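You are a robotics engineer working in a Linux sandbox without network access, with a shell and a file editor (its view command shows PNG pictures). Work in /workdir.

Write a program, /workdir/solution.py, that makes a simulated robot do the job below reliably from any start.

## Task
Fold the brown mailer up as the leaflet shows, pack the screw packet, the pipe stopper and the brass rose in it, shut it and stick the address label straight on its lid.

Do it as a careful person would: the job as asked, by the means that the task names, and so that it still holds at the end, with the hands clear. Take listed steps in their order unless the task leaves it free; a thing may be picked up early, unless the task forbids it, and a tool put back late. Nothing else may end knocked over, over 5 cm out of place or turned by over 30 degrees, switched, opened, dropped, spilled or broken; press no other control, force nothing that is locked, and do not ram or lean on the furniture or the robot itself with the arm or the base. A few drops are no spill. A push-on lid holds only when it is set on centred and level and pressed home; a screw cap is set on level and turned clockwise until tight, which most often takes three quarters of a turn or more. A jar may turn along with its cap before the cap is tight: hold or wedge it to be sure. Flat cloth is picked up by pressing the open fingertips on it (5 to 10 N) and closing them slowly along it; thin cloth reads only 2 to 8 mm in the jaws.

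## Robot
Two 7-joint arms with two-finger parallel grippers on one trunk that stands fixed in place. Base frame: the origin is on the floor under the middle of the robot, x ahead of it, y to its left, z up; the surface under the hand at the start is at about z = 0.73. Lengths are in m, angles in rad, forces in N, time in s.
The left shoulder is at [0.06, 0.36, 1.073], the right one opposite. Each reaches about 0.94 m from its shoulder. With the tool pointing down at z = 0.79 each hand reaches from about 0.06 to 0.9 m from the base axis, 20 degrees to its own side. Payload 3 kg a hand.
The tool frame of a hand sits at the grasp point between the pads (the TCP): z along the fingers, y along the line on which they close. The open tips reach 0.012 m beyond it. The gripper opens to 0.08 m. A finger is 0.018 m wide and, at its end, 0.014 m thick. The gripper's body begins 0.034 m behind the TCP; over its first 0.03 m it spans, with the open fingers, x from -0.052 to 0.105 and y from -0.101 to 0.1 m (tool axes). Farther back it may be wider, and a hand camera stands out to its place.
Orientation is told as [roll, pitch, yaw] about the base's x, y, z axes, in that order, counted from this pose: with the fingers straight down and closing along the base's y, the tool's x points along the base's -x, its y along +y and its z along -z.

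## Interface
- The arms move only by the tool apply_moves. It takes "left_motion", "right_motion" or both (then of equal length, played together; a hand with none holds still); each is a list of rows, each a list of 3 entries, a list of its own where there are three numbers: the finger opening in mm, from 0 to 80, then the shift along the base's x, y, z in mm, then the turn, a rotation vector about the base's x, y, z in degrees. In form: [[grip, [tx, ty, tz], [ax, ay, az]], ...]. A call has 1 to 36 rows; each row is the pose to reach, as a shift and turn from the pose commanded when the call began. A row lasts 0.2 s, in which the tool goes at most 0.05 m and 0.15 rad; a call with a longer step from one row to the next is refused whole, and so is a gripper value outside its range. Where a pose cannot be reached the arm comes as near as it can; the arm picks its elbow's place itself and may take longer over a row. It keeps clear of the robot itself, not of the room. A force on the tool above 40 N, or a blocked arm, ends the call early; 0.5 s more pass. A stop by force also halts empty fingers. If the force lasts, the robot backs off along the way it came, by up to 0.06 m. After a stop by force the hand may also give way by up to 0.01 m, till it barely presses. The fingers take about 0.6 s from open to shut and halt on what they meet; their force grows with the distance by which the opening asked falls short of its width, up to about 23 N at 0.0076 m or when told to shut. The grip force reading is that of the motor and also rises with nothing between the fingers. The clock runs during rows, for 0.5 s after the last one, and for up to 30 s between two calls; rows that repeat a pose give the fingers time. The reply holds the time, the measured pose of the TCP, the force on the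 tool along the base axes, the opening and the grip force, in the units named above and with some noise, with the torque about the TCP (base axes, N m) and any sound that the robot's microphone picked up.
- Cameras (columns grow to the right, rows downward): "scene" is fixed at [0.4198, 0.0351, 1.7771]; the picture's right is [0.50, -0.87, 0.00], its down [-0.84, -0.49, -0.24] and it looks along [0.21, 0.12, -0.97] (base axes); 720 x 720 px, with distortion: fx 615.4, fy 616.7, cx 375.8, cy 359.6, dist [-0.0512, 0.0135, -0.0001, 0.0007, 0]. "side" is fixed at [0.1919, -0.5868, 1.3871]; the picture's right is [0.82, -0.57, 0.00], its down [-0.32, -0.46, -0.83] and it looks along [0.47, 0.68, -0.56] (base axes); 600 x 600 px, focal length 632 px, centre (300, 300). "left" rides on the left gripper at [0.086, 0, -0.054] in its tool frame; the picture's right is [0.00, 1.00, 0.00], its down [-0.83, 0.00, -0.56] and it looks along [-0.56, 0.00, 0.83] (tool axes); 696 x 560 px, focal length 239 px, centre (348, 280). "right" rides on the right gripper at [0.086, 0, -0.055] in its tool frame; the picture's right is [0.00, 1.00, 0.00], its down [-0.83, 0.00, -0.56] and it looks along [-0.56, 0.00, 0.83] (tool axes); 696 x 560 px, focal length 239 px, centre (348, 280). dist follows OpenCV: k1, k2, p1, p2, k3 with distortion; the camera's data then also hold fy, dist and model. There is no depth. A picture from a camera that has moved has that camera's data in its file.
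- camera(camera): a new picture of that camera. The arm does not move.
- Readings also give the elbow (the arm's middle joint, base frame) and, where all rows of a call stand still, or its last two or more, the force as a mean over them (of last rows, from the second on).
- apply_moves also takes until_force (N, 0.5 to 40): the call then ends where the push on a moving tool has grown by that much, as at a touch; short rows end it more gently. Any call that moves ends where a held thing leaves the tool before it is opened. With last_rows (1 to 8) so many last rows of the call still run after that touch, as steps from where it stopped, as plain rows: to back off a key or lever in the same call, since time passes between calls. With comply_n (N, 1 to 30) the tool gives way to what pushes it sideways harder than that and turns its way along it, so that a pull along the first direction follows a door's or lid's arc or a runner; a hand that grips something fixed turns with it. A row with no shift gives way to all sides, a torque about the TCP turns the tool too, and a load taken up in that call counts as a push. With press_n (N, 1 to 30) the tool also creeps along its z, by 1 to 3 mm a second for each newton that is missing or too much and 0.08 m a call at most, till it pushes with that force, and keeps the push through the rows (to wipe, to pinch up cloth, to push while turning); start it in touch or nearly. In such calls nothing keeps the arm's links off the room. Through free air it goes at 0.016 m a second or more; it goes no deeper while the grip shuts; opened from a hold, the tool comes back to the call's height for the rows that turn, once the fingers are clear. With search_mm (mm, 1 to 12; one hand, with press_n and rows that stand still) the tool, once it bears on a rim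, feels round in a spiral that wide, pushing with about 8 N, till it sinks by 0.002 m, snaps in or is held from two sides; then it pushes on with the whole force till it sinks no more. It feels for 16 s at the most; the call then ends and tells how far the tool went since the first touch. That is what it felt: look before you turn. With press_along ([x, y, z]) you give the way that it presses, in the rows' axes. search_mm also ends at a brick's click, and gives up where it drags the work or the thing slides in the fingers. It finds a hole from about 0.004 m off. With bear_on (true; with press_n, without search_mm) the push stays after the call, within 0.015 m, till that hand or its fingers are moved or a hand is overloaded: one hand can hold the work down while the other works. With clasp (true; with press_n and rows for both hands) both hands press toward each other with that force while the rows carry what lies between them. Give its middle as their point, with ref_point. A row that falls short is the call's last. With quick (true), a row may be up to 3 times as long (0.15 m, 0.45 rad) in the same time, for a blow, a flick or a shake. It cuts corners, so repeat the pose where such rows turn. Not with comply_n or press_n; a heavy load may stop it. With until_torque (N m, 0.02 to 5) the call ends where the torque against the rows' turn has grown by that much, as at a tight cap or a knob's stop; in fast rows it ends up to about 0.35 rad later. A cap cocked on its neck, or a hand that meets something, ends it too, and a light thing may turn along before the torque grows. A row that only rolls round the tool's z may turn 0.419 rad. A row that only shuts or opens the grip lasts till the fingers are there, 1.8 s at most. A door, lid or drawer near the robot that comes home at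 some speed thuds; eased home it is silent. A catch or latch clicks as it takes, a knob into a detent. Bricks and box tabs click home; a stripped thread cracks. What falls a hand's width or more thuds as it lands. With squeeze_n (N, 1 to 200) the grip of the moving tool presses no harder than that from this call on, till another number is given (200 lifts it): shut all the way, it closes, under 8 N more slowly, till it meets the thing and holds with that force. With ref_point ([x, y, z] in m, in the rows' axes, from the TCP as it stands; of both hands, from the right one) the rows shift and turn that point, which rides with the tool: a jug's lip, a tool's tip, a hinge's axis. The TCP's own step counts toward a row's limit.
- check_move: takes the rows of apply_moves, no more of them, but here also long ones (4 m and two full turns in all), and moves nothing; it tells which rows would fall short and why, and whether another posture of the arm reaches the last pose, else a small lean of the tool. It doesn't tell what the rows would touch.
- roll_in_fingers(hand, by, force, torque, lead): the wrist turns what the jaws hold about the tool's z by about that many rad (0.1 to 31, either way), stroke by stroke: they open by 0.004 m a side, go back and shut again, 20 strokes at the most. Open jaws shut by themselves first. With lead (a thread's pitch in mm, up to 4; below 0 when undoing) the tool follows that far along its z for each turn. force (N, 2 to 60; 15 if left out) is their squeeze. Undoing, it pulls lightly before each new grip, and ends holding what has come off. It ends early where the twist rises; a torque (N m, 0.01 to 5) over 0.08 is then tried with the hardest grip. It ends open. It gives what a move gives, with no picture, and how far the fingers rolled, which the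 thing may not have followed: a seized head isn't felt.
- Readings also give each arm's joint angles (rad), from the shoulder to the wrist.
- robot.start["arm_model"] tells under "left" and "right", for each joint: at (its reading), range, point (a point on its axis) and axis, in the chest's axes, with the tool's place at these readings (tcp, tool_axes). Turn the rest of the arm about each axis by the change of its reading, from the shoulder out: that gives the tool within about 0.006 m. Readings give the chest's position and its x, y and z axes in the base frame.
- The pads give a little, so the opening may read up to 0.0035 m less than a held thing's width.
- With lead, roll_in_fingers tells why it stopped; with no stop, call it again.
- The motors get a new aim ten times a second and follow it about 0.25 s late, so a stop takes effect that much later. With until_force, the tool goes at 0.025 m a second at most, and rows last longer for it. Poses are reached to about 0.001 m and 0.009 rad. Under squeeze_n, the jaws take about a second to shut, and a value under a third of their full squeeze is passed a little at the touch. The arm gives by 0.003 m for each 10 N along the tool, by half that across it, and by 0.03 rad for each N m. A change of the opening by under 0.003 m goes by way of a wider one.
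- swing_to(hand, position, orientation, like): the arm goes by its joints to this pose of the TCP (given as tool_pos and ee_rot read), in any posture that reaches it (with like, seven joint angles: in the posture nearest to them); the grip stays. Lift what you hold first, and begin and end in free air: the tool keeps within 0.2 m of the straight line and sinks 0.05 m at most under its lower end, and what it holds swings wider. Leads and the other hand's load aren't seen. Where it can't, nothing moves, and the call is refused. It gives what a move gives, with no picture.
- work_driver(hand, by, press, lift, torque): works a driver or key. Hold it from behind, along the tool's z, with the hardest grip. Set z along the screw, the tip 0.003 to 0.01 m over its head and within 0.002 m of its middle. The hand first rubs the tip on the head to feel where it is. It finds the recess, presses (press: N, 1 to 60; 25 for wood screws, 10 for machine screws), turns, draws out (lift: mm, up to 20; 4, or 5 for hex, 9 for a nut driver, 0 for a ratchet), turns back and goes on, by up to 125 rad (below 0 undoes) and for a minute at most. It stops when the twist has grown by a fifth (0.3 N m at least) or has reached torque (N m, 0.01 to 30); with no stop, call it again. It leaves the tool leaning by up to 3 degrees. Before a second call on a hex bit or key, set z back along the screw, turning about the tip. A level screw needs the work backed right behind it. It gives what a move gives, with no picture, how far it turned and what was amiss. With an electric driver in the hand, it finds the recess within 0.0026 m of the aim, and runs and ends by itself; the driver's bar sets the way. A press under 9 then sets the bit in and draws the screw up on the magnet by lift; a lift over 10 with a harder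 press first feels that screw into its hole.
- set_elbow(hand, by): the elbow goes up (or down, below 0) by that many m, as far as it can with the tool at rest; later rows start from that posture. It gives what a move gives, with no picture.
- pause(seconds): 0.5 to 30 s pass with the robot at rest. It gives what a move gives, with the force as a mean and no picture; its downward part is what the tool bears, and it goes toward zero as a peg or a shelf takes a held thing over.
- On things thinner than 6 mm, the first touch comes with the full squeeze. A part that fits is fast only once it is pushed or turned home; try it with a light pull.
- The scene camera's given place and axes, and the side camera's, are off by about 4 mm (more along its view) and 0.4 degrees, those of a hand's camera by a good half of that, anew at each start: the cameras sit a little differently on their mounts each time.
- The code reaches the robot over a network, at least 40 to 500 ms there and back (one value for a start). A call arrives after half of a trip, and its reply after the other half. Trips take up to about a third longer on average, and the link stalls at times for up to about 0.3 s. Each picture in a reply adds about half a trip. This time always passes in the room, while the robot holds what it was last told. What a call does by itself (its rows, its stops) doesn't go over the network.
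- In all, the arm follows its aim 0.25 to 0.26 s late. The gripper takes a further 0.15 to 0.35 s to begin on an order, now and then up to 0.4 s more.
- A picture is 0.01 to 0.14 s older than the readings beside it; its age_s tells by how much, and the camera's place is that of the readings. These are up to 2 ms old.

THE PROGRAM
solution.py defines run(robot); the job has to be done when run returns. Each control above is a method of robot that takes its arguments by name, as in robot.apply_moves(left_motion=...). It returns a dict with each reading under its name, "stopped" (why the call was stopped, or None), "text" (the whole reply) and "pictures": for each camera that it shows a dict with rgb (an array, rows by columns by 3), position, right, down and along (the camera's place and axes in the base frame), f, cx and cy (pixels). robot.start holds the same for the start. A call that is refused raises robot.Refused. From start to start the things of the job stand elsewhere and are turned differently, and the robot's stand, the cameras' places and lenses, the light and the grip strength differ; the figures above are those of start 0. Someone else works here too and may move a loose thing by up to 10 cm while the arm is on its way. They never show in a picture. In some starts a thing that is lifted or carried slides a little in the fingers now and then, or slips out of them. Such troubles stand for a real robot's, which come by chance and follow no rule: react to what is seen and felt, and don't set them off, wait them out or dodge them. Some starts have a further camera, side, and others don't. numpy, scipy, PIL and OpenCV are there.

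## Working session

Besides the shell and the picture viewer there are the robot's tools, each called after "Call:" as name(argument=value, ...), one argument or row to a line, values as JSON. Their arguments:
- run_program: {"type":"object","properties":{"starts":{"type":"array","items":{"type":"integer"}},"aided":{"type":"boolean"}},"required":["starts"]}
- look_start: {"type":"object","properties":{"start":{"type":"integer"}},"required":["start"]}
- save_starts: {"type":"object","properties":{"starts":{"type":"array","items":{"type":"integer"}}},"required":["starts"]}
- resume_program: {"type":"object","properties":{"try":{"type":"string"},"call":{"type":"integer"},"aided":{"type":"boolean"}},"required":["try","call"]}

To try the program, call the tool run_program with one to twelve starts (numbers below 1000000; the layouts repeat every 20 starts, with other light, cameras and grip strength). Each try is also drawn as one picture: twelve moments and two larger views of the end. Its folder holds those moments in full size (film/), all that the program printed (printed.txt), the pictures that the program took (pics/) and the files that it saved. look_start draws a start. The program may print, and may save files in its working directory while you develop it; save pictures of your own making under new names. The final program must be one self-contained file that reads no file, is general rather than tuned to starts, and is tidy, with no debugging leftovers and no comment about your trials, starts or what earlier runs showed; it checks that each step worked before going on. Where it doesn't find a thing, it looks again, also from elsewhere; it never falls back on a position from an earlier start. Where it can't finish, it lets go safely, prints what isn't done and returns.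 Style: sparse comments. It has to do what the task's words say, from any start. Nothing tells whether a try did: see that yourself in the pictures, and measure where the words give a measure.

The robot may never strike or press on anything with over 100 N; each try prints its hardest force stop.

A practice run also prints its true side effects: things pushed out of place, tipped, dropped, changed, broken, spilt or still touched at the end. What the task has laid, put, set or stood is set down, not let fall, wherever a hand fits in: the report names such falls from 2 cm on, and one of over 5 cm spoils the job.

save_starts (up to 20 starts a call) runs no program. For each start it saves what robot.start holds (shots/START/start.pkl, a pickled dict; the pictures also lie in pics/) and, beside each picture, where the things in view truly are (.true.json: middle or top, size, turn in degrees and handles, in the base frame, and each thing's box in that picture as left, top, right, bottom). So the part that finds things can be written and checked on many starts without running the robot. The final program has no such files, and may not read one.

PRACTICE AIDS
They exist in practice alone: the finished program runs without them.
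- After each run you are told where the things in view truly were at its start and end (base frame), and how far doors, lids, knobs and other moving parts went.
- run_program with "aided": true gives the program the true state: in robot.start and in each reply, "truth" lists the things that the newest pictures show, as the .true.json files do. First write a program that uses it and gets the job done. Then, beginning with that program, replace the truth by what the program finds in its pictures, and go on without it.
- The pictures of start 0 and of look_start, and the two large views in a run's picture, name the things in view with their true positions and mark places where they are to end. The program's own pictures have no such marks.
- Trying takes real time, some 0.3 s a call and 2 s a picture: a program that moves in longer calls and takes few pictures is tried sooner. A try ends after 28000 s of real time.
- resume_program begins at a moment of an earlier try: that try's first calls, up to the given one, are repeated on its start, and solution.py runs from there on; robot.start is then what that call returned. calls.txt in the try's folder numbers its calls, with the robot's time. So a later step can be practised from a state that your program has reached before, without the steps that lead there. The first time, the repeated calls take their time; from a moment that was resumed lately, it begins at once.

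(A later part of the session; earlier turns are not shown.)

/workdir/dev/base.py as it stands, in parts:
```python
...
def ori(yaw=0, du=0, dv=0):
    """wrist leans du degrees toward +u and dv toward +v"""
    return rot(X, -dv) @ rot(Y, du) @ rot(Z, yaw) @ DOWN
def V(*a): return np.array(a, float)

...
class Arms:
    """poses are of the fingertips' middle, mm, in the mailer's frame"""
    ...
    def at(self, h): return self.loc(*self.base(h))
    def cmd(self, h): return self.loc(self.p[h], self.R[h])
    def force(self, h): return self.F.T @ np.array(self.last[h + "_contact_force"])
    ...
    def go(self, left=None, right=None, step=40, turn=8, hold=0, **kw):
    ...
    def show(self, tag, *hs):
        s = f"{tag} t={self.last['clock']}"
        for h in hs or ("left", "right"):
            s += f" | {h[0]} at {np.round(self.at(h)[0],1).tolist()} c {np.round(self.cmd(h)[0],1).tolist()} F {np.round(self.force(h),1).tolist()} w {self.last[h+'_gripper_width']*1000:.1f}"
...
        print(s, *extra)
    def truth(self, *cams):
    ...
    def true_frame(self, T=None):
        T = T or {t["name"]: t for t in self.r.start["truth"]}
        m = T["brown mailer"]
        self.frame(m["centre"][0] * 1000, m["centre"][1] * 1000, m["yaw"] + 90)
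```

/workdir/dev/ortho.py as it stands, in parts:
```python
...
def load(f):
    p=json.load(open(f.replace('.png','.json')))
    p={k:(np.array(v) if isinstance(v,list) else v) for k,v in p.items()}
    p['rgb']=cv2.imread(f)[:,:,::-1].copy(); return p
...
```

```bash
cd /workdir; cat dev/base.py; cat dev/e2.py; ls runs dev
```

```text
import math, pickle
import numpy as np, cv2
from scipy.spatial.transform import Rotation as Rot, Slerp

DOWN = np.diag([-1.0, 1.0, -1.0])
X, Y, Z = np.eye(3)
TIP = 12.0
def rot(axis, deg):
    a = np.asarray(axis, float)
    return Rot.from_rotvec(a / np.linalg.norm(a) * math.radians(deg)).as_matrix()
def ori(yaw=0, du=0, dv=0):
    """wrist leans du degrees toward +u and dv toward +v"""
    return rot(X, -dv) @ rot(Y, du) @ rot(Z, yaw) @ DOWN
def V(*a): return np.array(a, float)

class Abort(Exception): pass
def run(robot):
    try: main(robot)
    except Abort: pass

class Arms:
    """poses are of the fingertips' middle, mm, in the mailer's frame"""
    def __init__(self, robot):
        self.r = robot
        self.last = robot.start
        self.O, self.F = np.zeros(3), np.eye(3)
        self.p, self.R, self.g = {}, {}, {}
        for h in ("left", "right"):
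            self.sync(h)
            self.g[h] = min(80, self.last[h + "_gripper_width"] * 1000)
    def frame(self, x, y, yaw):
        self.O, self.F = V(x, y, 742), rot(Z, yaw)
    def base(self, h):
        return np.array(self.last[h + "_tool_pos"]) * 1000, Rot.from_euler("xyz", self.last[h + "_ee_rot"]).as_matrix() @ DOWN
    def loc(self, p, R):
        return self.F.T @ (p + R[:, 2] * TIP - self.O), self.F.T @ R
    def at(self, h): return self.loc(*self.base(h))
    def cmd(self, h): return self.loc(self.p[h], self.R[h])
    def force(self, h): return self.F.T @ np.array(self.last[h + "_contact_force"])
    def sync(self, h, give=False):
        self.p[h], self.R[h] = self.base(h)
        if give:
            f = np.array(self.last[h + "_contact_force"]); z = self.R[h][:, 2]
            self.p[h] = self.p[h] - 0.15 * f - 0.15 * z * (f @ z)
    def rows(self, h, pts, step, turn):
        out = []
        p0, R0 = self.cmd(h); g0 = self.g[h]
        for w in pts:
            p, R, g = (tuple(w) + (None, None))[:3] if isinstance(w, tuple) else (w, None, None)
            p = p0 if p is None else np.array(p, float); R = R0 if R is None else R; g = g0 if g is None else g
            out.append((p0, R0, p, R, g)); p0, R0, g0 = p, R, g
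        return out
    def go(self, left=None, right=None, step=40, turn=8, hold=0, **kw):
        tg = {h: (t if isinstance(t, list) else [t]) for h, t in (("left", left), ("right", right)) if t is not None}
        m = max(len(t) for t in tg.values())
        seg = {h: self.rows(h, t + [(None,)] * (m - len(t)), step, turn) for h, t in tg.items()}
        path = {h: [] for h in tg}
        for k in range(m):
            n = max(max(1, math.ceil(np.linalg.norm(s[k][2] - s[k][0]) / step - 1e-6), math.ceil(Rot.from_matrix(s[k][3] @ s[k][1].T).magnitude() / math.radians(turn) - 1e-6)) for s in seg.values())
            for h, s in seg.items():
                p0, R0, p, R, g = s[k]
                rv = Rot.from_matrix(R @ R0.T).as_rotvec()
                for i in range(1, n + 1):
                    Ri = self.F @ Rot.from_rotvec(rv * i / n).as_matrix() @ R0
                    path[h].append((self.O + self.F @ (p0 + (p - p0) * i / n) - Ri[:, 2] * TIP, Ri, g))
        for h in path: path[h] += [path[h][-1]] * hold
        N = len(next(iter(path.values())))
        if "press_along" in kw: kw["press_along"] = list(self.F @ np.array(kw["press_along"], float))
        for a in range(0, N, 36):
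            rows = {h + "_motion": [[float(g), (p - self.p[h]).tolist(), Rot.from_matrix(R @ self.R[h].T).as_rotvec(degrees=True).tolist()] for p, R, g in P[a:a + 36]] for h, P in path.items()}
            self.last = self.r.apply_moves(**rows, **kw)
            for h, P in path.items():
                self.p[h], self.R[h], self.g[h] = P[a:a + 36][-1]
            if self.last["stopped"] or "press_n" in kw:
                for h in path:
                    R = self.R[h]
                    self.sync(h, True)
                    if Rot.from_matrix(R @ self.R[h].T).magnitude() < 0.04: self.R[h] = R
            if self.last["stopped"]:
                if "until_force" not in kw or "passed its limit" in self.last["stopped"]:
                    self.show("ABORT"); self.truth("side", "scene"); raise Abort
                break
            if "out of reach" in self.last["text"]:
                self.show("ABORT"); self.truth("side", "scene"); raise Abort
        return self.last
    def show(self, tag, *hs):
        s = f"{tag} t={self.last['clock']}"
        for h in hs or ("left", "right"):
            s += f" | {h[0]} at {np.round(self.at(h)[0],1).tolist()} c {np.round(self.cmd(h)[0],1).tolist()} F {np.round(self.force(h),1).tolist()} w {self.last[h+'_gripper_width']*1000:.1f}"
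        if self.last["stopped"]: s += " STOP " + str(self.last["stopped"])[11:90]
        extra = [l for l in self.last["text"].split("\n") if not l.startswith(("clock", "left_", "right_", "chest", "left joints", "right joints", "stop"))]
        print(s, *extra)
    def truth(self, *cams):
        T = {}
        for c in cams:
            for t in self.r.camera(camera=c).get("truth", []): T[t["name"]] = t
        if not cams: T = {t["name"]: t for t in self.last.get("truth", [])}
        s = " ".join("".join(w[0] for w in n.split()[2:]) + f"={t['now']:.0f}" for n, t in sorted(T.items()) if "now" in t)
        m = T.get("brown mailer")
        if m: s += f" box {np.round(self.F.T @ (np.array(m['centre']) * 1000 - self.O)).tolist()} yaw {m['yaw']+90} tilt {m['tilt']}"
        print("   T:", s)
        return T
    def true_frame(self, T=None):
        T = T or {t["name"]: t for t in self.r.start["truth"]}
        m = T["brown mailer"]
        self.frame(m["centre"][0] * 1000, m["centre"][1] * 1000, m["yaw"] + 90)
def trim(A, h, F, n=3):
    for _ in range(n):
        d = (A.force(h) - F) * V(0.25, 0.25, 0.36)
        A.go(**{h: (A.cmd(h)[0] + d,)}, step=3, hold=2)
def main(robot):
    A = Arms(robot); A.true_frame()
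    v = -28
    A.go(left=(V(10, 60, 80), ori(-90, 0, 15), 76), right=(V(-130, -50, 80), ori(90), 0))
    A.go(left=(V(0, 50, 9),), right=(V(-128, v, 6),), hold=1)
    A.go(left=(V(-1, 50, 2),), right=(V(-127, v, 1.2),), step=1.5, hold=2)
    trim(A, "left", V(4, 0, 30), 2); A.show("hold")
    p = V(-123, v, A.cmd("right")[0][2] + 0.9 - A.at("right")[0][2])
    A.go(right=(p,), step=2, hold=1); A.show("pre", "right")
    def arc(a): 
        a = math.radians(a)
        return (p + V(59 * (1 - math.cos(a)), 0, 59 * math.sin(a)),)
    A.go(right=[arc(0)] * 4 + [arc(a) for a in range(2, 41, 2)], press_n=10, press_along=[1, 0, 0]); A.show("lift"); T = A.truth("right")
    A.true_frame(T)
    A.go(right=[(V(-51.4 - 14 - 59 * math.cos(a), v, 59 * math.sin(a) - 10),) for a in np.radians([50, 60, 70, 80, 90])], step=6, hold=4); A.show("90"); A.truth("right")
    A.go(right=(V(-115, v, 45),), left=(V(30, 200, 100),), step=30, hold=2); A.truth("right")
dev:
a.png
b.png
base.py
e1.py
e2.py
e3.py
geo.py
m0.png
m1.png
mont.py
ortho.py
summ.py

runs:
002_start7
003_start7
004_start7
005_start7
006_start7
007_start7
008_start7
009_start7
010_start7
011_start14
012_start14
013_start7
```

View /workdir/start0/pics/000_scene.png

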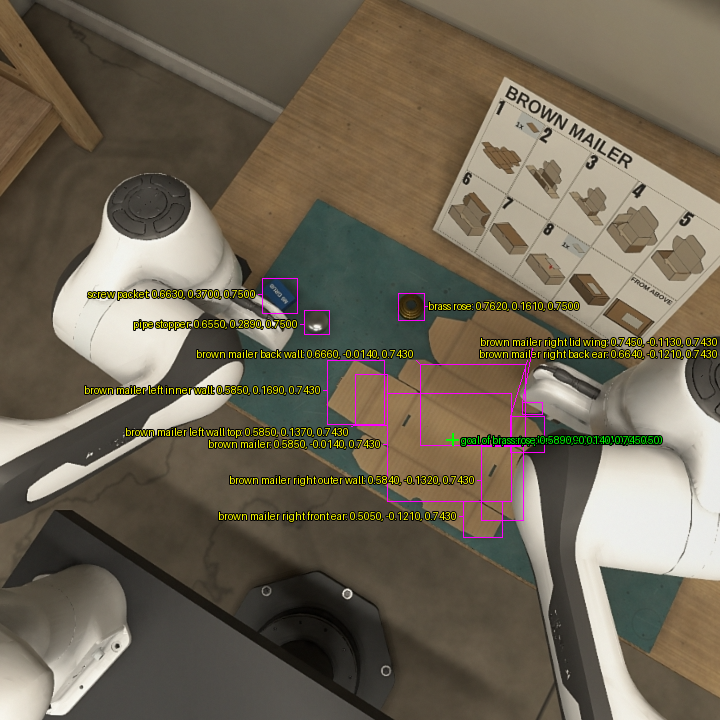

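View /workdir/start0/pics/000_side.png

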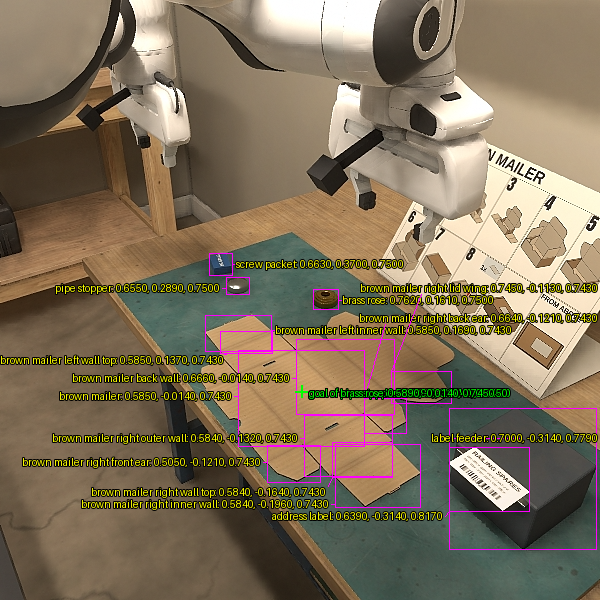

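```bash
cd /workdir; cat dev/ortho.py dev/mont.py dev/geo.py; ls runs/002_start7 runs/002_start7/pics runs/013_start7 runs/013_start7/pics; cat runs/013_start7/printed.txt; python3 - <<'E'
import json
for t in json.load(open('shots/7/pics/000_scene.true.json')) if False else []: print(t)
import glob
print(glob.glob('shots/7/*')+glob.glob('shots/7/pics/*'))
E
```

```text
import json,numpy as np,cv2
def load(f):
    p=json.load(open(f.replace('.png','.json')))
    p={k:(np.array(v) if isinstance(v,list) else v) for k,v in p.items()}
    p['rgb']=cv2.imread(f)[:,:,::-1].copy(); return p
def project(p,P):
    d=np.asarray(P,float)-p['position']; z=d@p['along']; x=d@p['right']/z; y=d@p['down']/z
    if 'dist' in p:
        k1,k2,p1,p2,k3=p['dist']; r=x*x+y*y; s=1+k1*r+k2*r*r+k3*r**3
        x,y=x*s+2*p1*x*y+p2*(r+2*x*x),y*s+p1*(r+2*y*y)+2*p2*x*y
    return np.stack([p['cx']+p['f']*x,p['cy']+p.get('fy',p['f'])*y],-1)
def ortho(p,c,z,u0,u1,v0,v1,res,off=-0.5):
    u=np.arange(u1,u0,-res); v=np.arange(v1,v0,-res)
    U,V=np.meshgrid(u,v,indexing='ij')
    q=project(p,np.stack([c[0]+U,c[1]+V,U*0+z],-1)).astype(np.float32)+off
    return cv2.remap(p['rgb'],q[...,0],q[...,1],cv2.INTER_CUBIC)
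def grid(im,u0,u1,v0,v1,res,step=0.01):
    im=im.copy(); o=im.copy()
    for u in np.arange(np.ceil(u0/step),u1/step)*step:
        y=int(round((u1-u)/res)); cv2.line(o,(0,y),(im.shape[1],y),(255,255,255),1); cv2.putText(im,f'{u*1000:.0f}',(0,y+4),0,0.4,(255,255,0)); cv2.putText(o,f'{u*1000:.0f}',(0,y+4),0,0.4,(255,255,0))
    for v in np.arange(np.ceil(v0/step),v1/step)*step:
        x=int(round((v1-v)/res)); cv2.line(o,(x,12),(x,im.shape[0]),(255,255,255),1); cv2.putText(im,f'{v*1000:.0f}',(x-10,10),0,0.35,(255,255,0)); cv2.putText(o,f'{v*1000:.0f}',(x-10,10),0,0.35,(255,255,0))
    return cv2.addWeighted(im,0.75,o,0.25,0)
import sys
from PIL import Image, ImageDraw
def mont(files,out,cols=3,w=None):
    ims=[Image.open(f).convert('RGB') for f in files]
    if w: ims=[i.resize((w,int(i.height*w/i.width))) for i in ims]
    W=max(i.width for i in ims);H=max(i.height for i in ims)
    M=Image.new('RGB',(W*min(cols,len(ims)),H*((len(ims)+cols-1)//cols)))
    for k,(i,f) in enumerate(zip(ims,files)):
        ImageDraw.Draw(i).text((4,4),f.split('/')[-1],fill=(255,255,0))
        M.paste(i,((k%cols)*W,(k//cols)*H))
    M.save(out)
if __name__=='__main__':
    mont(sys.argv[4:],sys.argv[1],int(sys.argv[2]),int(sys.argv[3]) or None)
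import json,glob,numpy as np,collections
D=collections.defaultdict(lambda:collections.defaultdict(list))
for s in range(20):
    if s==11: continue
    T={}
    for f in glob.glob(f'shots/{s}/pics/*.true.json'):
        for t in json.load(open(f))['things']: T[t['name']]=t
    c=np.array(T['brown mailer']['centre'])
    for n,t in T.items():
        if 'moves' in t:
            for k in('centre','pivot'): D[n][k].append(np.array(t[k])-c)
            if 'handles' in t: D[n]['h'].append(np.array(t['handles'][0])-c)
            D[n]['ax'].append(np.array(t['axis'])/1000)
for n,d in sorted(D.items()): print(n[13:],len(d['pivot']),{k:np.round(np.mean(v,0)*1000,1).tolist() for k,v in d.items()})
runs/002_start7:
calls.txt
film
film.png
pics
printed.txt
solution.py

runs/002_start7/pics:
000_left.json
000_left.png
000_right.json
000_right.png
000_scene.json
000_scene.png
000_side.json
000_side.png
002_scene.json
002_scene.png
003_side.json
003_side.png
005_right.json
005_right.png
007_right.json
007_right.png
010_right.json
010_right.png
012_right.json
012_right.png
016_right.json
016_right.png
018_right.json
018_right.png
020_right.json
020_right.png
022_right.json
022_right.png

runs/013_start7:
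calls.txt
film
film.png
pics
printed.txt
solution.py

runs/013_start7/pics:
000_left.json
000_left.png
000_right.json
000_right.png
000_scene.json
000_scene.png
000_side.json
000_side.png
010_right.json
010_right.png
012_right.json
012_right.png
015_right.json
015_right.png
hold t=9.7 | l at [-0.3, 49.6, 5.3] c [-3.7, 50.5, -8.3] F [-0.7, -0.7, 27.5] w 76.4 | r at [-127.4, -27.7, 1.3] c [-127.0, -28.0, 1.2] F [-0.3, 0.3, 1.0] w 0.2
pre t=11.1 | r at [-123.8, -27.3, 0.3] c [-123.0, -28.0, 0.8] F [-0.7, -0.2, 1.8] w 0.2
lift t=16.6 | l at [0.9, 49.6, 5.0] c [-3.7, 50.5, -8.3] F [2.2, -1.6, 27.4] w 76.3 | r at [-108.6, -28.1, 36.9] c [-107.3, -28.0, 36.5] F [-7.9, -0.8, 1.2] w 0.2
   T: bw=0 fw=38 lbe=0 lfe=0 liw=-0 low=0 lwt=-0 rfe=0 row=0 box [2.0, 0.0, 1.0] yaw 1.0 tilt 0
90 t=20.2 | l at [0.8, 49.7, 5.1] c [-4.8, 50.6, -8.3] F [4.0, -1.6, 26.0] w 75.6 | r at [-63.7, -28.4, 51.1] c [-65.4, -28.0, 49.0] F [-0.2, 0.8, -0.1] w 0.2
   T: bw=0 fw=18 lbe=0 lfe=0 liw=-0 low=0 lwt=-0 rfe=-0 row=0 box [2.0, -0.0, 1.0] yaw 1.0 tilt 0
   T: fw=18 lbe=0 lfe=0 liw=-0 low=0 lwt=-0 rfe=-0 riw=-0 row=0 rwt=-0 box [-1.0, 8.0, 2.0] yaw 1.0 tilt 0
['shots/7/start.pkl', 'shots/7/pics', 'shots/7/pics/000_scene.png', 'shots/7/pics/000_left.json', 'shots/7/pics/000_left.png', 'shots/7/pics/000_side.true.json', 'shots/7/pics/000_scene.json', 'shots/7/pics/000_scene.true.json', 'shots/7/pics/000_right.true.json', 'shots/7/pics/000_right.png', 'shots/7/pics/000_left.true.json', 'shots/7/pics/000_side.json', 'shots/7/pics/000_right.json', 'shots/7/pics/000_side.png']
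```

```bash
cd /workdir; python3 dev/mont.py dev/a.png 3 500 runs/002_start7/pics/0{05,07,10,12,16,18,20,22}_right.png runs/013_start7/pics/012_right.png; cat shots/7/pics/000_side.true.json | head -c 3500
```

```text
{"time_s": 0.0, "things": [{"name": "brown mailer", "centre": [0.488, -0.04, 0.743], "size": [0.176, 0.103, 0.003], "yaw": -90.0, "tilt": 0, "foot_top_z": [0.742, 0.745], "box": [211, 305, 348, 418]}, {"name": "screw packet", "centre": [0.705, 0.31, 0.75], "size": [0.052, 0.034, 0.017], "yaw": 72.0, "tilt": 0, "foot_top_z": [0.742, 0.759], "box": [256, 171, 282, 197]}, {"name": "brown mailer inside", "top": [0.492, -0.04, 0.745], "size": [0.132, 0.076], "yaw": -90.0}, {"name": "pipe stopper", "centre": [0.501, 0.304, 0.75], "size": [0.042, 0.042, 0.017], "yaw": 102.0, "tilt": 0, "foot_top_z": [0.742, 0.759], "box": [154, 217, 181, 237]}, {"name": "brass rose", "centre": [0.595, 0.252, 0.75], "size": [0.046, 0.046, 0.017], "yaw": -63.0, "tilt": 0, "foot_top_z": [0.742, 0.759], "box": [219, 212, 247, 234]}, {"name": "address label", "centre": [0.543, -0.34, 0.817], "size": [0.08, 0.044, 0.0], "yaw": -90.0, "tilt": 0, "foot_top_z": [0.817, 0.818], "box": [435, 423, 519, 494]}, {"name": "label feeder", "centre": [0.604, -0.34, 0.779], "size": [0.12, 0.118, 0.075], "yaw": -90.0, "tilt": 0, "foot_top_z": [0.742, 0.817], "box": [437, 376, 592, 528]}, {"name": "brown mailer right back ear", "centre": [0.568, -0.147, 0.743], "handles": [[0.564, -0.164, 0.743]], "moves": "turns", "axis": [-1.0, 0.0, 0.0], "pivot": [0.57, -0.125, 0.743], "now": 0.0, "shut_open": [90.0, 0.0], "box": [349, 361, 394, 401]}, {"name": "brown mailer right lid wing", "centre": [0.649, -0.138, 0.743], "handles": [[0.659, -0.159, 0.743]], "moves": "turns", "axis": [-1.0, 0.0, 0.0], "pivot":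 [0.647, -0.117, 0.743], "now": 0.0, "shut_open": [90.0, 0.0], "box": [379, 329, 444, 366]}, {"name": "brown mailer right inner wall", "centre": [0.488, -0.223, 0.743], "handles": [[0.488, -0.244, 0.743]], "moves": "turns", "axis": [-1.0, 0.0, 0.0], "pivot": [0.488, -0.194, 0.743], "now": -0.0, "shut_open": [90.0, 0.0], "box": [316, 414, 407, 485]}, {"name": "brown mailer right wall top", "centre": [0.488, -0.191, 0.743], "moves": "turns", "axis": [-1.0, 0.0, 0.0], "pivot": [0.488, -0.187, 0.743], "now": -0.0, "shut_open": [90.0, 0.0], "box": [313, 411, 378, 452]}, {"name": "brown mailer right outer wall", "centre": [0.488, -0.158, 0.743], "moves": "turns", "axis": [-1.0, 0.0, 0.0], "pivot": [0.488, -0.128, 0.743], "now": 0.0, "shut_open": [90.0, 0.0], "box": [283, 381, 378, 450]}, {"name": "brown mailer back wall", "centre": [0.569, -0.04, 0.743], "moves": "turns", "axis": [0.0, -1.0, 0.0], "pivot": [0.539, -0.04, 0.743], "now": -0.0, "shut_open": [90.0, 0.0], "box": [275, 291, 381, 380]}, {"name": "brown mailer lid", "centre": [0.648, -0.04, 0.743], "moves": "turns", "axis": [0.0, -1.0, 0.0], "pivot": [0.598, -0.04, 0.743], "now": -0.0, "shut_open": [90.0, 0.0], "box": [311, 269, 432, 357]}, {"name": "brown mailer left inner wall", "centre": [0.488, 0.143, 0.743], "handles": [[0.488, 0.164, 0.743]], "moves": "turns", "axis": [1.0, 0.0, 0.0], "pivot": [0.488, 0.114, 0.743], "now": -0.0, "shut_open": [90.0, 0.0], "box": [174, 263, 247, 307]}, {"name": "teal job board", "centre": [0.563, -0.04, 0.736], "size": [0.86, 0.4, 0.012], "yaw": -90.0, "tilt": 0, "foot_top_z": [0.73, 0.742], "box": [68, 159, 600, 600]}]}
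```

View /workdir/dev/a.png

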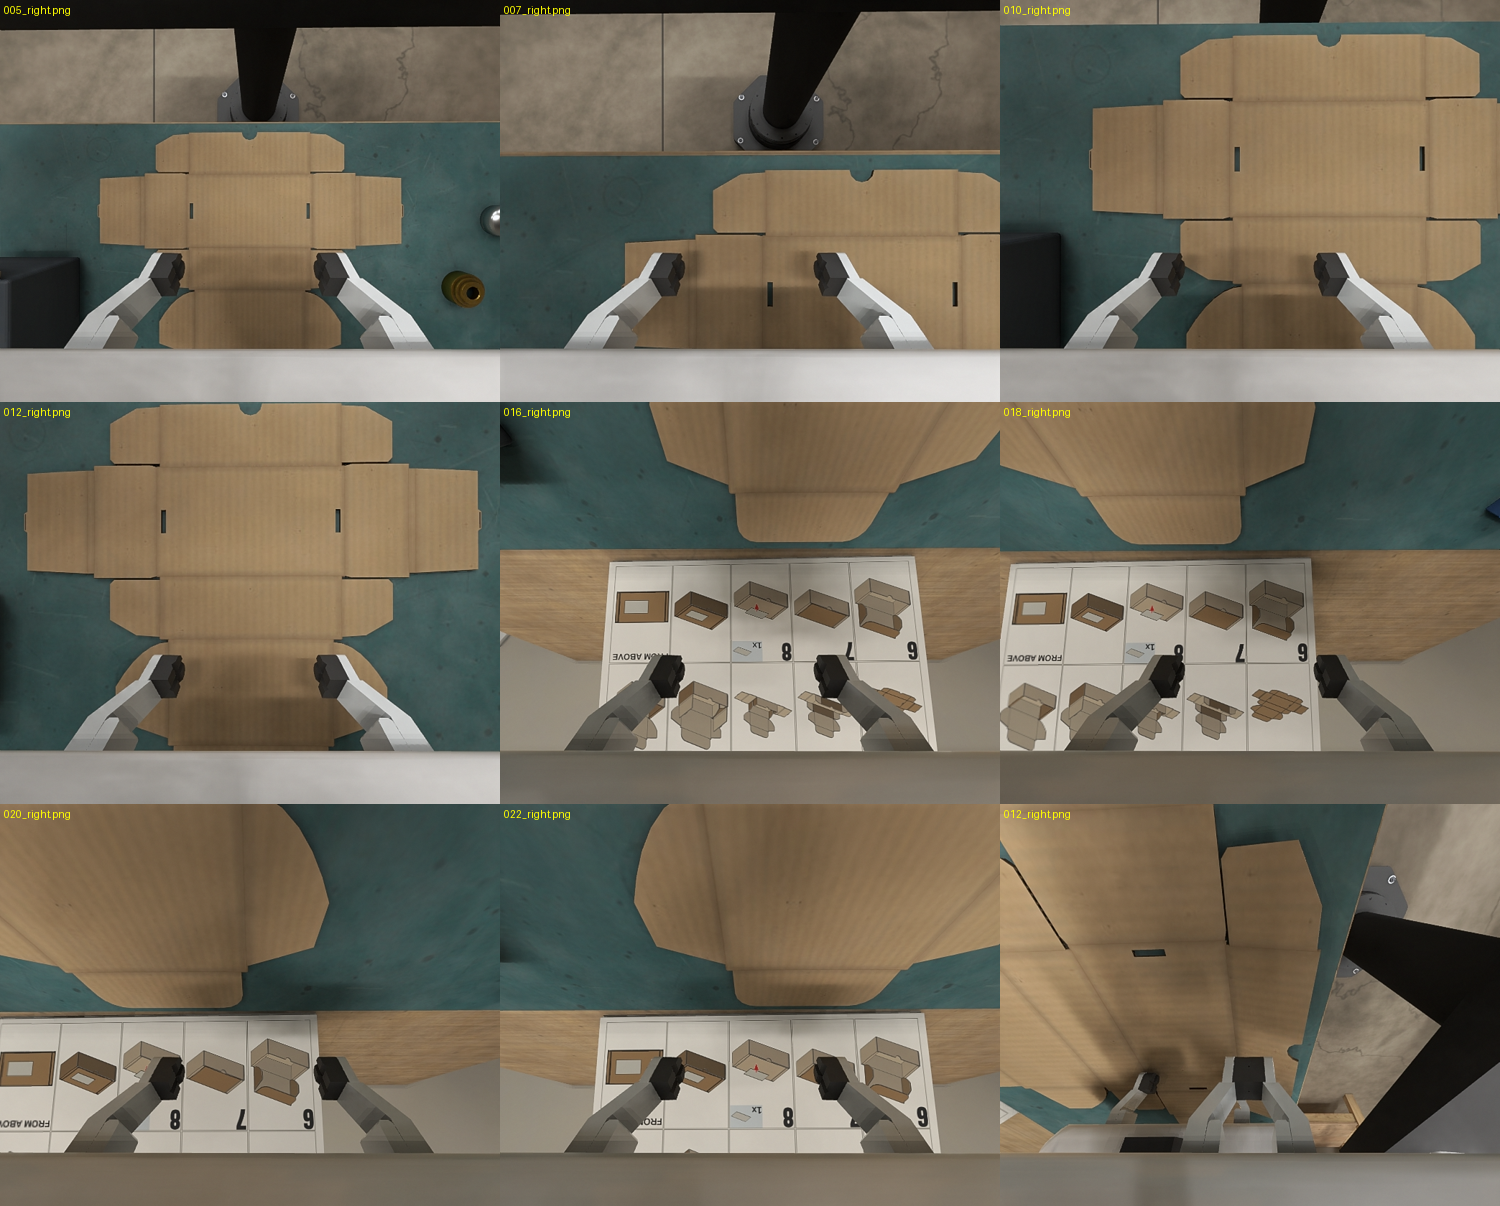

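```bash
cd /workdir; cat runs/013_start7/calls.txt | cut -c1-200; cat dev/e3.py | head -40
```

```text
1 3.3 s apply_moves
2 4.8 s apply_moves
3 6.8 s apply_moves
4 8.5 s apply_moves
5 9.7 s apply_moves
6 11.1 s apply_moves
7 16.6 s apply_moves
8 16.7 s camera
9 20.2 s apply_moves
10 20.3 s camera
11 22.8 s apply_moves
12 22.9 s camera
def run(robot):
    A = Arms(robot); A.true_frame()
    # left camera looks along -v, level
    RL = rot(X, -56) @ rot(Z, 90) @ DOWN
    RL = rot(X, -56) @ rot(Z, -90) @ DOWN
    RL2 = rot(X, -90 + 34) @ rot(Z, 90) @ DOWN
    look = RL @ V(-0.56, 0, 0.83); print(look)
    RL = rot(X, -56) @ rot(Z, -90) @ DOWN
    A.go(left=(V(0, 160, 200), RL, 80), right=(V(0, -10, 300), ori(0), 30))
    out = []
    for yaw, g in ((0, 30), (45, 30), (90, 30), (90, 0), (180, 0)):
        A.go(right=(V(0, 0, 290), ori(yaw), g), hold=3); A.show("p")
        robot.camera(camera="left")
        out.append(A.base("right"))
    pickle.dump(out, open("hand.pkl", "wb"))
```

```bash
cd /workdir; cat > dev/e2.py <<'E'
def trim(A, h, F, n=3):
    for _ in range(n):
        d = (A.force(h) - F) * V(0.25, 0.25, 0.36)
        A.go(**{h: (A.cmd(h)[0] + d,)}, step=3, hold=2)
def mom(A, h): print("    M", np.round(A.F.T @ np.array(A.last[h + "_moment"]), 2).tolist(), "gf", A.last[h + "_grip_force"])
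def main(robot):
    A = Arms(robot); A.true_frame()
    v = -28
    A.go(left=(V(58, 60, 80), ori(-90, 0, 15), 76), right=(V(-130, -50, 80), ori(90), 0))
    A.go(left=(V(58, 50, 9),), right=(V(-128, v, 6),), hold=1)
    A.go(left=(V(58, 50, 2),), right=(V(-127, v, 1.2),), step=1.5, hold=2)
    trim(A, "left", V(4, 0, 30), 2); A.show("hold")
    p = V(-123, v, A.cmd("right")[0][2] + 0.9 - A.at("right")[0][2])
    A.go(right=(p,), step=2, hold=1); A.show("pre", "right")
    def arc(a): 
        a = math.radians(a)
        return (p + V(59 * (1 - math.cos(a)), 0, 59 * math.sin(a)),)
    A.go(right=[arc(0)] * 4 + [arc(a) for a in range(2, 47, 2)], press_n=10, press_along=[1, 0, 0]); A.show("lift"); T = A.truth("right")
    A.go(right=[(V(-135, v, 60),), (V(-108, v, 45), None, 30), (V(-104, v, 6),)], step=15, hold=1); T = A.truth("right")
    A.true_frame(T)
    def edge(a, g, ov):
        a = math.radians(a)
        return (V(-51.4 - 59 * math.cos(a) - 1.5 * math.sin(a) + g / 2, v, 1.5 + 59 * math.sin(a) - ov), None, g)
    for b in ([25, 30, 35, 40, 45, 50], [55, 60, 65, 70], [75, 80, 85, 90]):
        A.go(right=[edge(a, 30, 20 + a / 9) for a in b], step=6, hold=2); A.show("arc"); mom(A, "right"); T = A.truth("right")
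    A.true_frame(T)
    A.go(right=[edge(90, g, 30) for g in (26, 22, 18, 14, 10, 6, 3)] + [(None, None, 0)], hold=4); A.show("pinch"); mom(A, "right"); A.truth("right")
    A.go(left=[(A.at("left")[0] + V(0, 0, 10),), (V(58, 200, 120),)], step=20, hold=2); A.show("free"); mom(A, "right"); A.truth("left")
    def pin(a, g=0, s=29):
        return (V(-51.4 - s * math.cos(math.radians(a)), v, 1.5 + s * math.sin(math.radians(a))), ori(90, a - 90), g)
    for a in (100, 110, 120):
        A.go(right=[pin(a - 5), pin(a)], hold=2); A.show("rot", "right"); mom(A, "right"); A.truth("left")
    A.truth("side")
    for a in (110, 100, 90, 80):
        A.go(right=[pin(a + 5), pin(a)], hold=2); A.show("back", "right"); mom(A, "right"); A.truth("left")
    A.go(right=[pin(80, 30), pin(80, 30), pin(80, 30), pin(80, 30, 90)], step=15, hold=2); A.truth("left")
E
cat dev/base.py dev/e2.py > solution.py
```

```text
(no output)
```

Call:
run_program(
  starts=[7],
  aided=true,
)

```text
start 7: the program ran to its end; ended at 17 s after 9 calls; force stops 0; side effects: parcel is still touched; parcel front is still touched; parcel back is still touched; picture: runs/014_start7/film.png
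truly, at the start (base frame, m): brown mailer middle [0.488, -0.04, 0.743], turned -90.0 degrees; screw packet middle [0.705, 0.31, 0.75], turned 72.0 degrees; brown mailer inside top [0.492, -0.04, 0.745], turned -90.0 degrees; pipe stopper middle [0.501, 0.304, 0.75], turned 102.0 degrees; brass rose middle [0.595, 0.252, 0.75], turned -63.0 degrees; address label middle [0.543, -0.34, 0.817], turned -90.0 degrees; label feeder middle [0.604, -0.34, 0.779], turned -90.0 degrees; brown mailer right back ear middle [0.568, -0.147, 0.743], turned to 0.0 degrees (shut 90.0, open 0.0); brown mailer right lid wing middle [0.649, -0.138, 0.743], turned to 0.0 degrees (shut 90.0, open 0.0); brown mailer right inner wall middle [0.488, -0.223, 0.743], turned to -0.0 degrees (shut 90.0, open 0.0); brown mailer right wall top middle [0.488, -0.191, 0.743], turned to -0.0 degrees (shut 90.0, open 0.0); brown mailer right outer wall middle [0.488, -0.158, 0.743], turned to 0.0 degrees (shut 90.0, open 0.0); brown mailer back wall middle [0.569, -0.04, 0.743], turned to -0.0 degrees (shut 90.0, open 0.0); brown mailer lid middle [0.648, -0.04, 0.743], turned to -0.0 degrees (shut 90.0, open 0.0); brown mailer left inner wall middle [0.488, 0.143, 0.743], turned to -0.0 degrees (shut 90.0, open 0.0); teal job board middle [0.563, -0.04, 0.736], turned -90.0 degrees
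truly, at the end (base frame, m): brown mailer middle [0.49, -0.04, 0.743], turned -89.0 degrees; screw packet middle [0.705, 0.31, 0.75], turned 72.0 degrees; brown mailer inside top [0.494, -0.04, 0.745], turned -89.0 degrees; pipe stopper middle [0.501, 0.304, 0.75], turned 102.0 degrees; brass rose middle [0.595, 0.252, 0.75], turned -63.0 degrees; address label middle [0.543, -0.34, 0.817], turned -90.0 degrees; brown mailer front wall middle [0.416, -0.041, 0.761], turned to 37.7 degrees (shut 90.0, open 0.0); brown mailer back wall middle [0.571, -0.039, 0.743], turned to 0.0 degrees (shut 90.0, open 0.0); teal job board middle [0.563, -0.04, 0.736], turned -90.0 degrees; brown mailer left back ear middle [0.569, 0.068, 0.743], turned to 0.1 degrees (shut 90.0, open 0.0); brown mailer left outer wall middle [0.489, 0.078, 0.743], turned to 0.0 degrees (shut 90.0, open 0.0); brown mailer right front ear middle [0.418, -0.149, 0.761], turned to -0.0 degrees (shut 90.0, open 0.0); brown mailer left lid wing middle [0.65, 0.06, 0.744], turned to 0.1 degrees (shut 90.0, open 0.0); brown mailer left wall top middle [0.488, 0.111, 0.744], turned to -0.0 degrees (shut 90.0, open 0.0); brown mailer lid middle [0.651, -0.038, 0.743], turned to 0.0 degrees (shut 90.0, open 0.0); brown mailer left front ear middle [0.415, 0.066, 0.761], turned to 0.0 degrees (shut 90.0, open 0.0)
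truly, parts that move: brown mailer right back ear turns from 90 (shut) to 0 (open) degrees: 0 at the start, 0 to 0 on the way, 0 at the end; brown mailer right lid wing turns from 90 (shut) to 0 (open) degrees: 0 at the start, 0 to 0 on the way, 0 at the end; brown mailer right inner wall turns from 90 (shut) to 0 (open) degrees: -0 at the start, -0 to -0 on the way, -0 at the end; brown mailer right wall top turns from 90 (shut) to 0 (open) degrees: -0 at the start, -0 to -0 on the way, -0 at the end; brown mailer right outer wall turns from 90 (shut) to 0 (open) degrees: 0 at the start, 0 to 0 on the way, 0 at the end; brown mailer back wall turns from 90 (shut) to 0 (open) degrees: -0 at the start, -0 to -0 on the way, 0 at the end; brown mailer lid turns from 90 (shut) to 0 (open) degrees: -0 at the start, -0 to -0 on the way, 0 at the end; brown mailer left inner wall turns from 90 (shut) to 0 (open) degrees: -0 at the start, -0 to -0 on the way, -0 at the end
hold t=9.4 | l at [57.9, 50.0, 5.3] c [54.6, 50.7, -8.2] F [-1.2, -0.9, 25.4] w 76.3 | r at [-127.5, -28.3, 1.2] c [-127.0, -28.0, 1.2] F [0.5, 0.0, 0.5] w 0.2
pre t=10.8 | r at [-123.8, -28.2, 0.8] c [-123.0, -28.0, 0.9] F [-0.8, 0.5, 0.0] w 0.2
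ABORT t=16.3 | l at [59.4, 50.3, 5.0] c [54.6, 50.7, -8.2] F [1.5, 0.5, 23.7] w 76.3 | r at [-108.7, -29.0, 36.9] c [-107.4, -28.7, 36.6] F [-7.7, -1.2, 1.0] w 0.2 right hand out of reach, approached as far as the arm can: row 24 (row 24: the arm would meet the robot's body; short by 0.001 m and 0.0 rad)
   T: bw=0 fw=38 lbe=0 lfe=0 llw=0 low=0 lwt=-0 l=0 rfe=-0 box [2.0, 0.0, 1.0] yaw 1.0 tilt 0
```

```bash
cd /workdir; ls runs/014_start7/pics runs/014_start7/film; python3 dev/mont.py dev/a.png 2 700 runs/014_start7/pics/00[89]_s*.png runs/014_start7/pics/01*_s*.png 2>/dev/null || python3 dev/mont.py dev/a.png 2 700 $(ls runs/014_start7/pics/*_s*.png | tail -2); python3 - <<'E'
import pickle,numpy as np
s=pickle.load(open('shots/7/start.pkl','rb'))
np.set_printoptions(precision=4,suppress=True)
m=s['arm_model']
print(m.keys())
for h in ('left','right'):
    print(h)
    x=m[h]
    if isinstance(x,dict):
        for k,v in x.items():
            if k=='joints':
                for j in v: print(j)
            else: print(k,v)
print(s['text'][-600:])
E
```

```text
runs/014_start7/film:
00_0s.png
01_0s.png
02_7s.png
03_7s.png
04_7s.png
05_16s.png
06_16s.png
07_17s.png
08_17s.png
09_17s.png
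10_17s.png
11_17s.png

runs/014_start7/pics:
000_left.json
000_left.png
000_right.json
000_right.png
000_scene.json
000_scene.png
000_side.json
000_side.png
010_side.json
010_side.png
011_scene.json
011_scene.png
dict_keys(['left', 'right'])
left
at [0.06301, -0.39357, 0.07662, 2.50175, 0.03421, 1.03271, 0.11641]
range [[-2.86234, 2.86234], [-1.72788, 1.72788], [-2.86234, 2.86234], [0.10472, 3.03687], [-2.86234, 2.86234], [-0.57596, 3.12414], [-3.64774, 2.07694]]
point [[0.06, 0.36, 0.0], [0.06, 0.36, 0.0], [-0.061, 0.3676, 0.2918], [0.0145, 0.3565, 0.3234], [0.3836, 0.3105, 0.1974], [0.3836, 0.3105, 0.1974], [0.471, 0.3003, 0.0904]]
axis [[0.0, 0.0, -1.0], [0.063, 0.998, 0.0], [0.3828, -0.0242, -0.9235], [0.1334, 0.9906, 0.0294], [-0.8529, 0.0997, 0.5124], [0.1161, 0.9932, 0.0], [-0.0001, 0.0, 1.0]]
slides [False, False, False, False, False, False, False]
tcp [0.471, 0.3003, -0.0096]
tool_axes [[-1.0, 0.0, -0.0001], [0.0, 1.0, 0.0], [0.0001, 0.0, -1.0]]
right
at [0.13317, 0.06074, 0.08936, 2.09998, -0.00646, 0.98122, 0.22585]
range [[-2.86234, 2.86234], [-1.72788, 1.72788], [-2.86234, 2.86234], [0.10472, 3.03687], [-2.86234, 2.86234], [-0.57596, 3.12414], [-3.64774, 2.07694]]
point [[0.06, -0.36, 0.0], [0.06, -0.36, 0.0], [0.079, -0.3575, 0.3154], [0.1593, -0.3393, 0.3104], [0.5152, -0.258, 0.1654], [0.5152, -0.258, 0.1654], [0.6009, -0.2383, 0.0584]]
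axis [[0.0, 0.0, 1.0], [-0.1327, 0.9912, 0.0], [0.0601, 0.0081, 0.9982], [-0.2205, 0.9754, 0.0054], [0.81, 0.1862, -0.5561], [-0.224, 0.9746, 0.0], [-0.0001, 0.0, -1.0]]
slides [False, False, False, False, False, False, False]
tcp [0.6009, -0.2383, -0.0416]
tool_axes [[-1.0, 0.0, 0.0001], [0.0, 1.0, 0.0], [-0.0001, 0.0, -1.0]]
 -0.4]
left_moment: [0.0, 0.0, 0.03]
left_gripper_width: 0.0801
left_grip_force: 0.0
left_joint angles: [0.063, -0.394, 0.077, 2.501, 0.035, 1.033, 0.117]
left_elbow: [0.0147, 0.3541, 1.397]
right_tool_pos: [0.6009, -0.2383, 1.0315]
right_ee_rot: [0.0, 0.0, 0.0]
right_contact_force: [-0.3, -0.2, 0.3]
right_moment: [0.02, -0.01, 0.01]
right_gripper_width: 0.0801
right_grip_force: 0.1
right_joint angles: [0.133, 0.061, 0.089, 2.1, -0.007, 0.981, 0.225]
right_elbow: [0.1584, -0.3387, 1.3815]
chest position: [-0.0001, -0.0001, 1.0729]
chest axes: [[1.0, 0.0, 0.0], [0.0, 1.0, 0.0], [0.0, 0.0, 1.0]]
```

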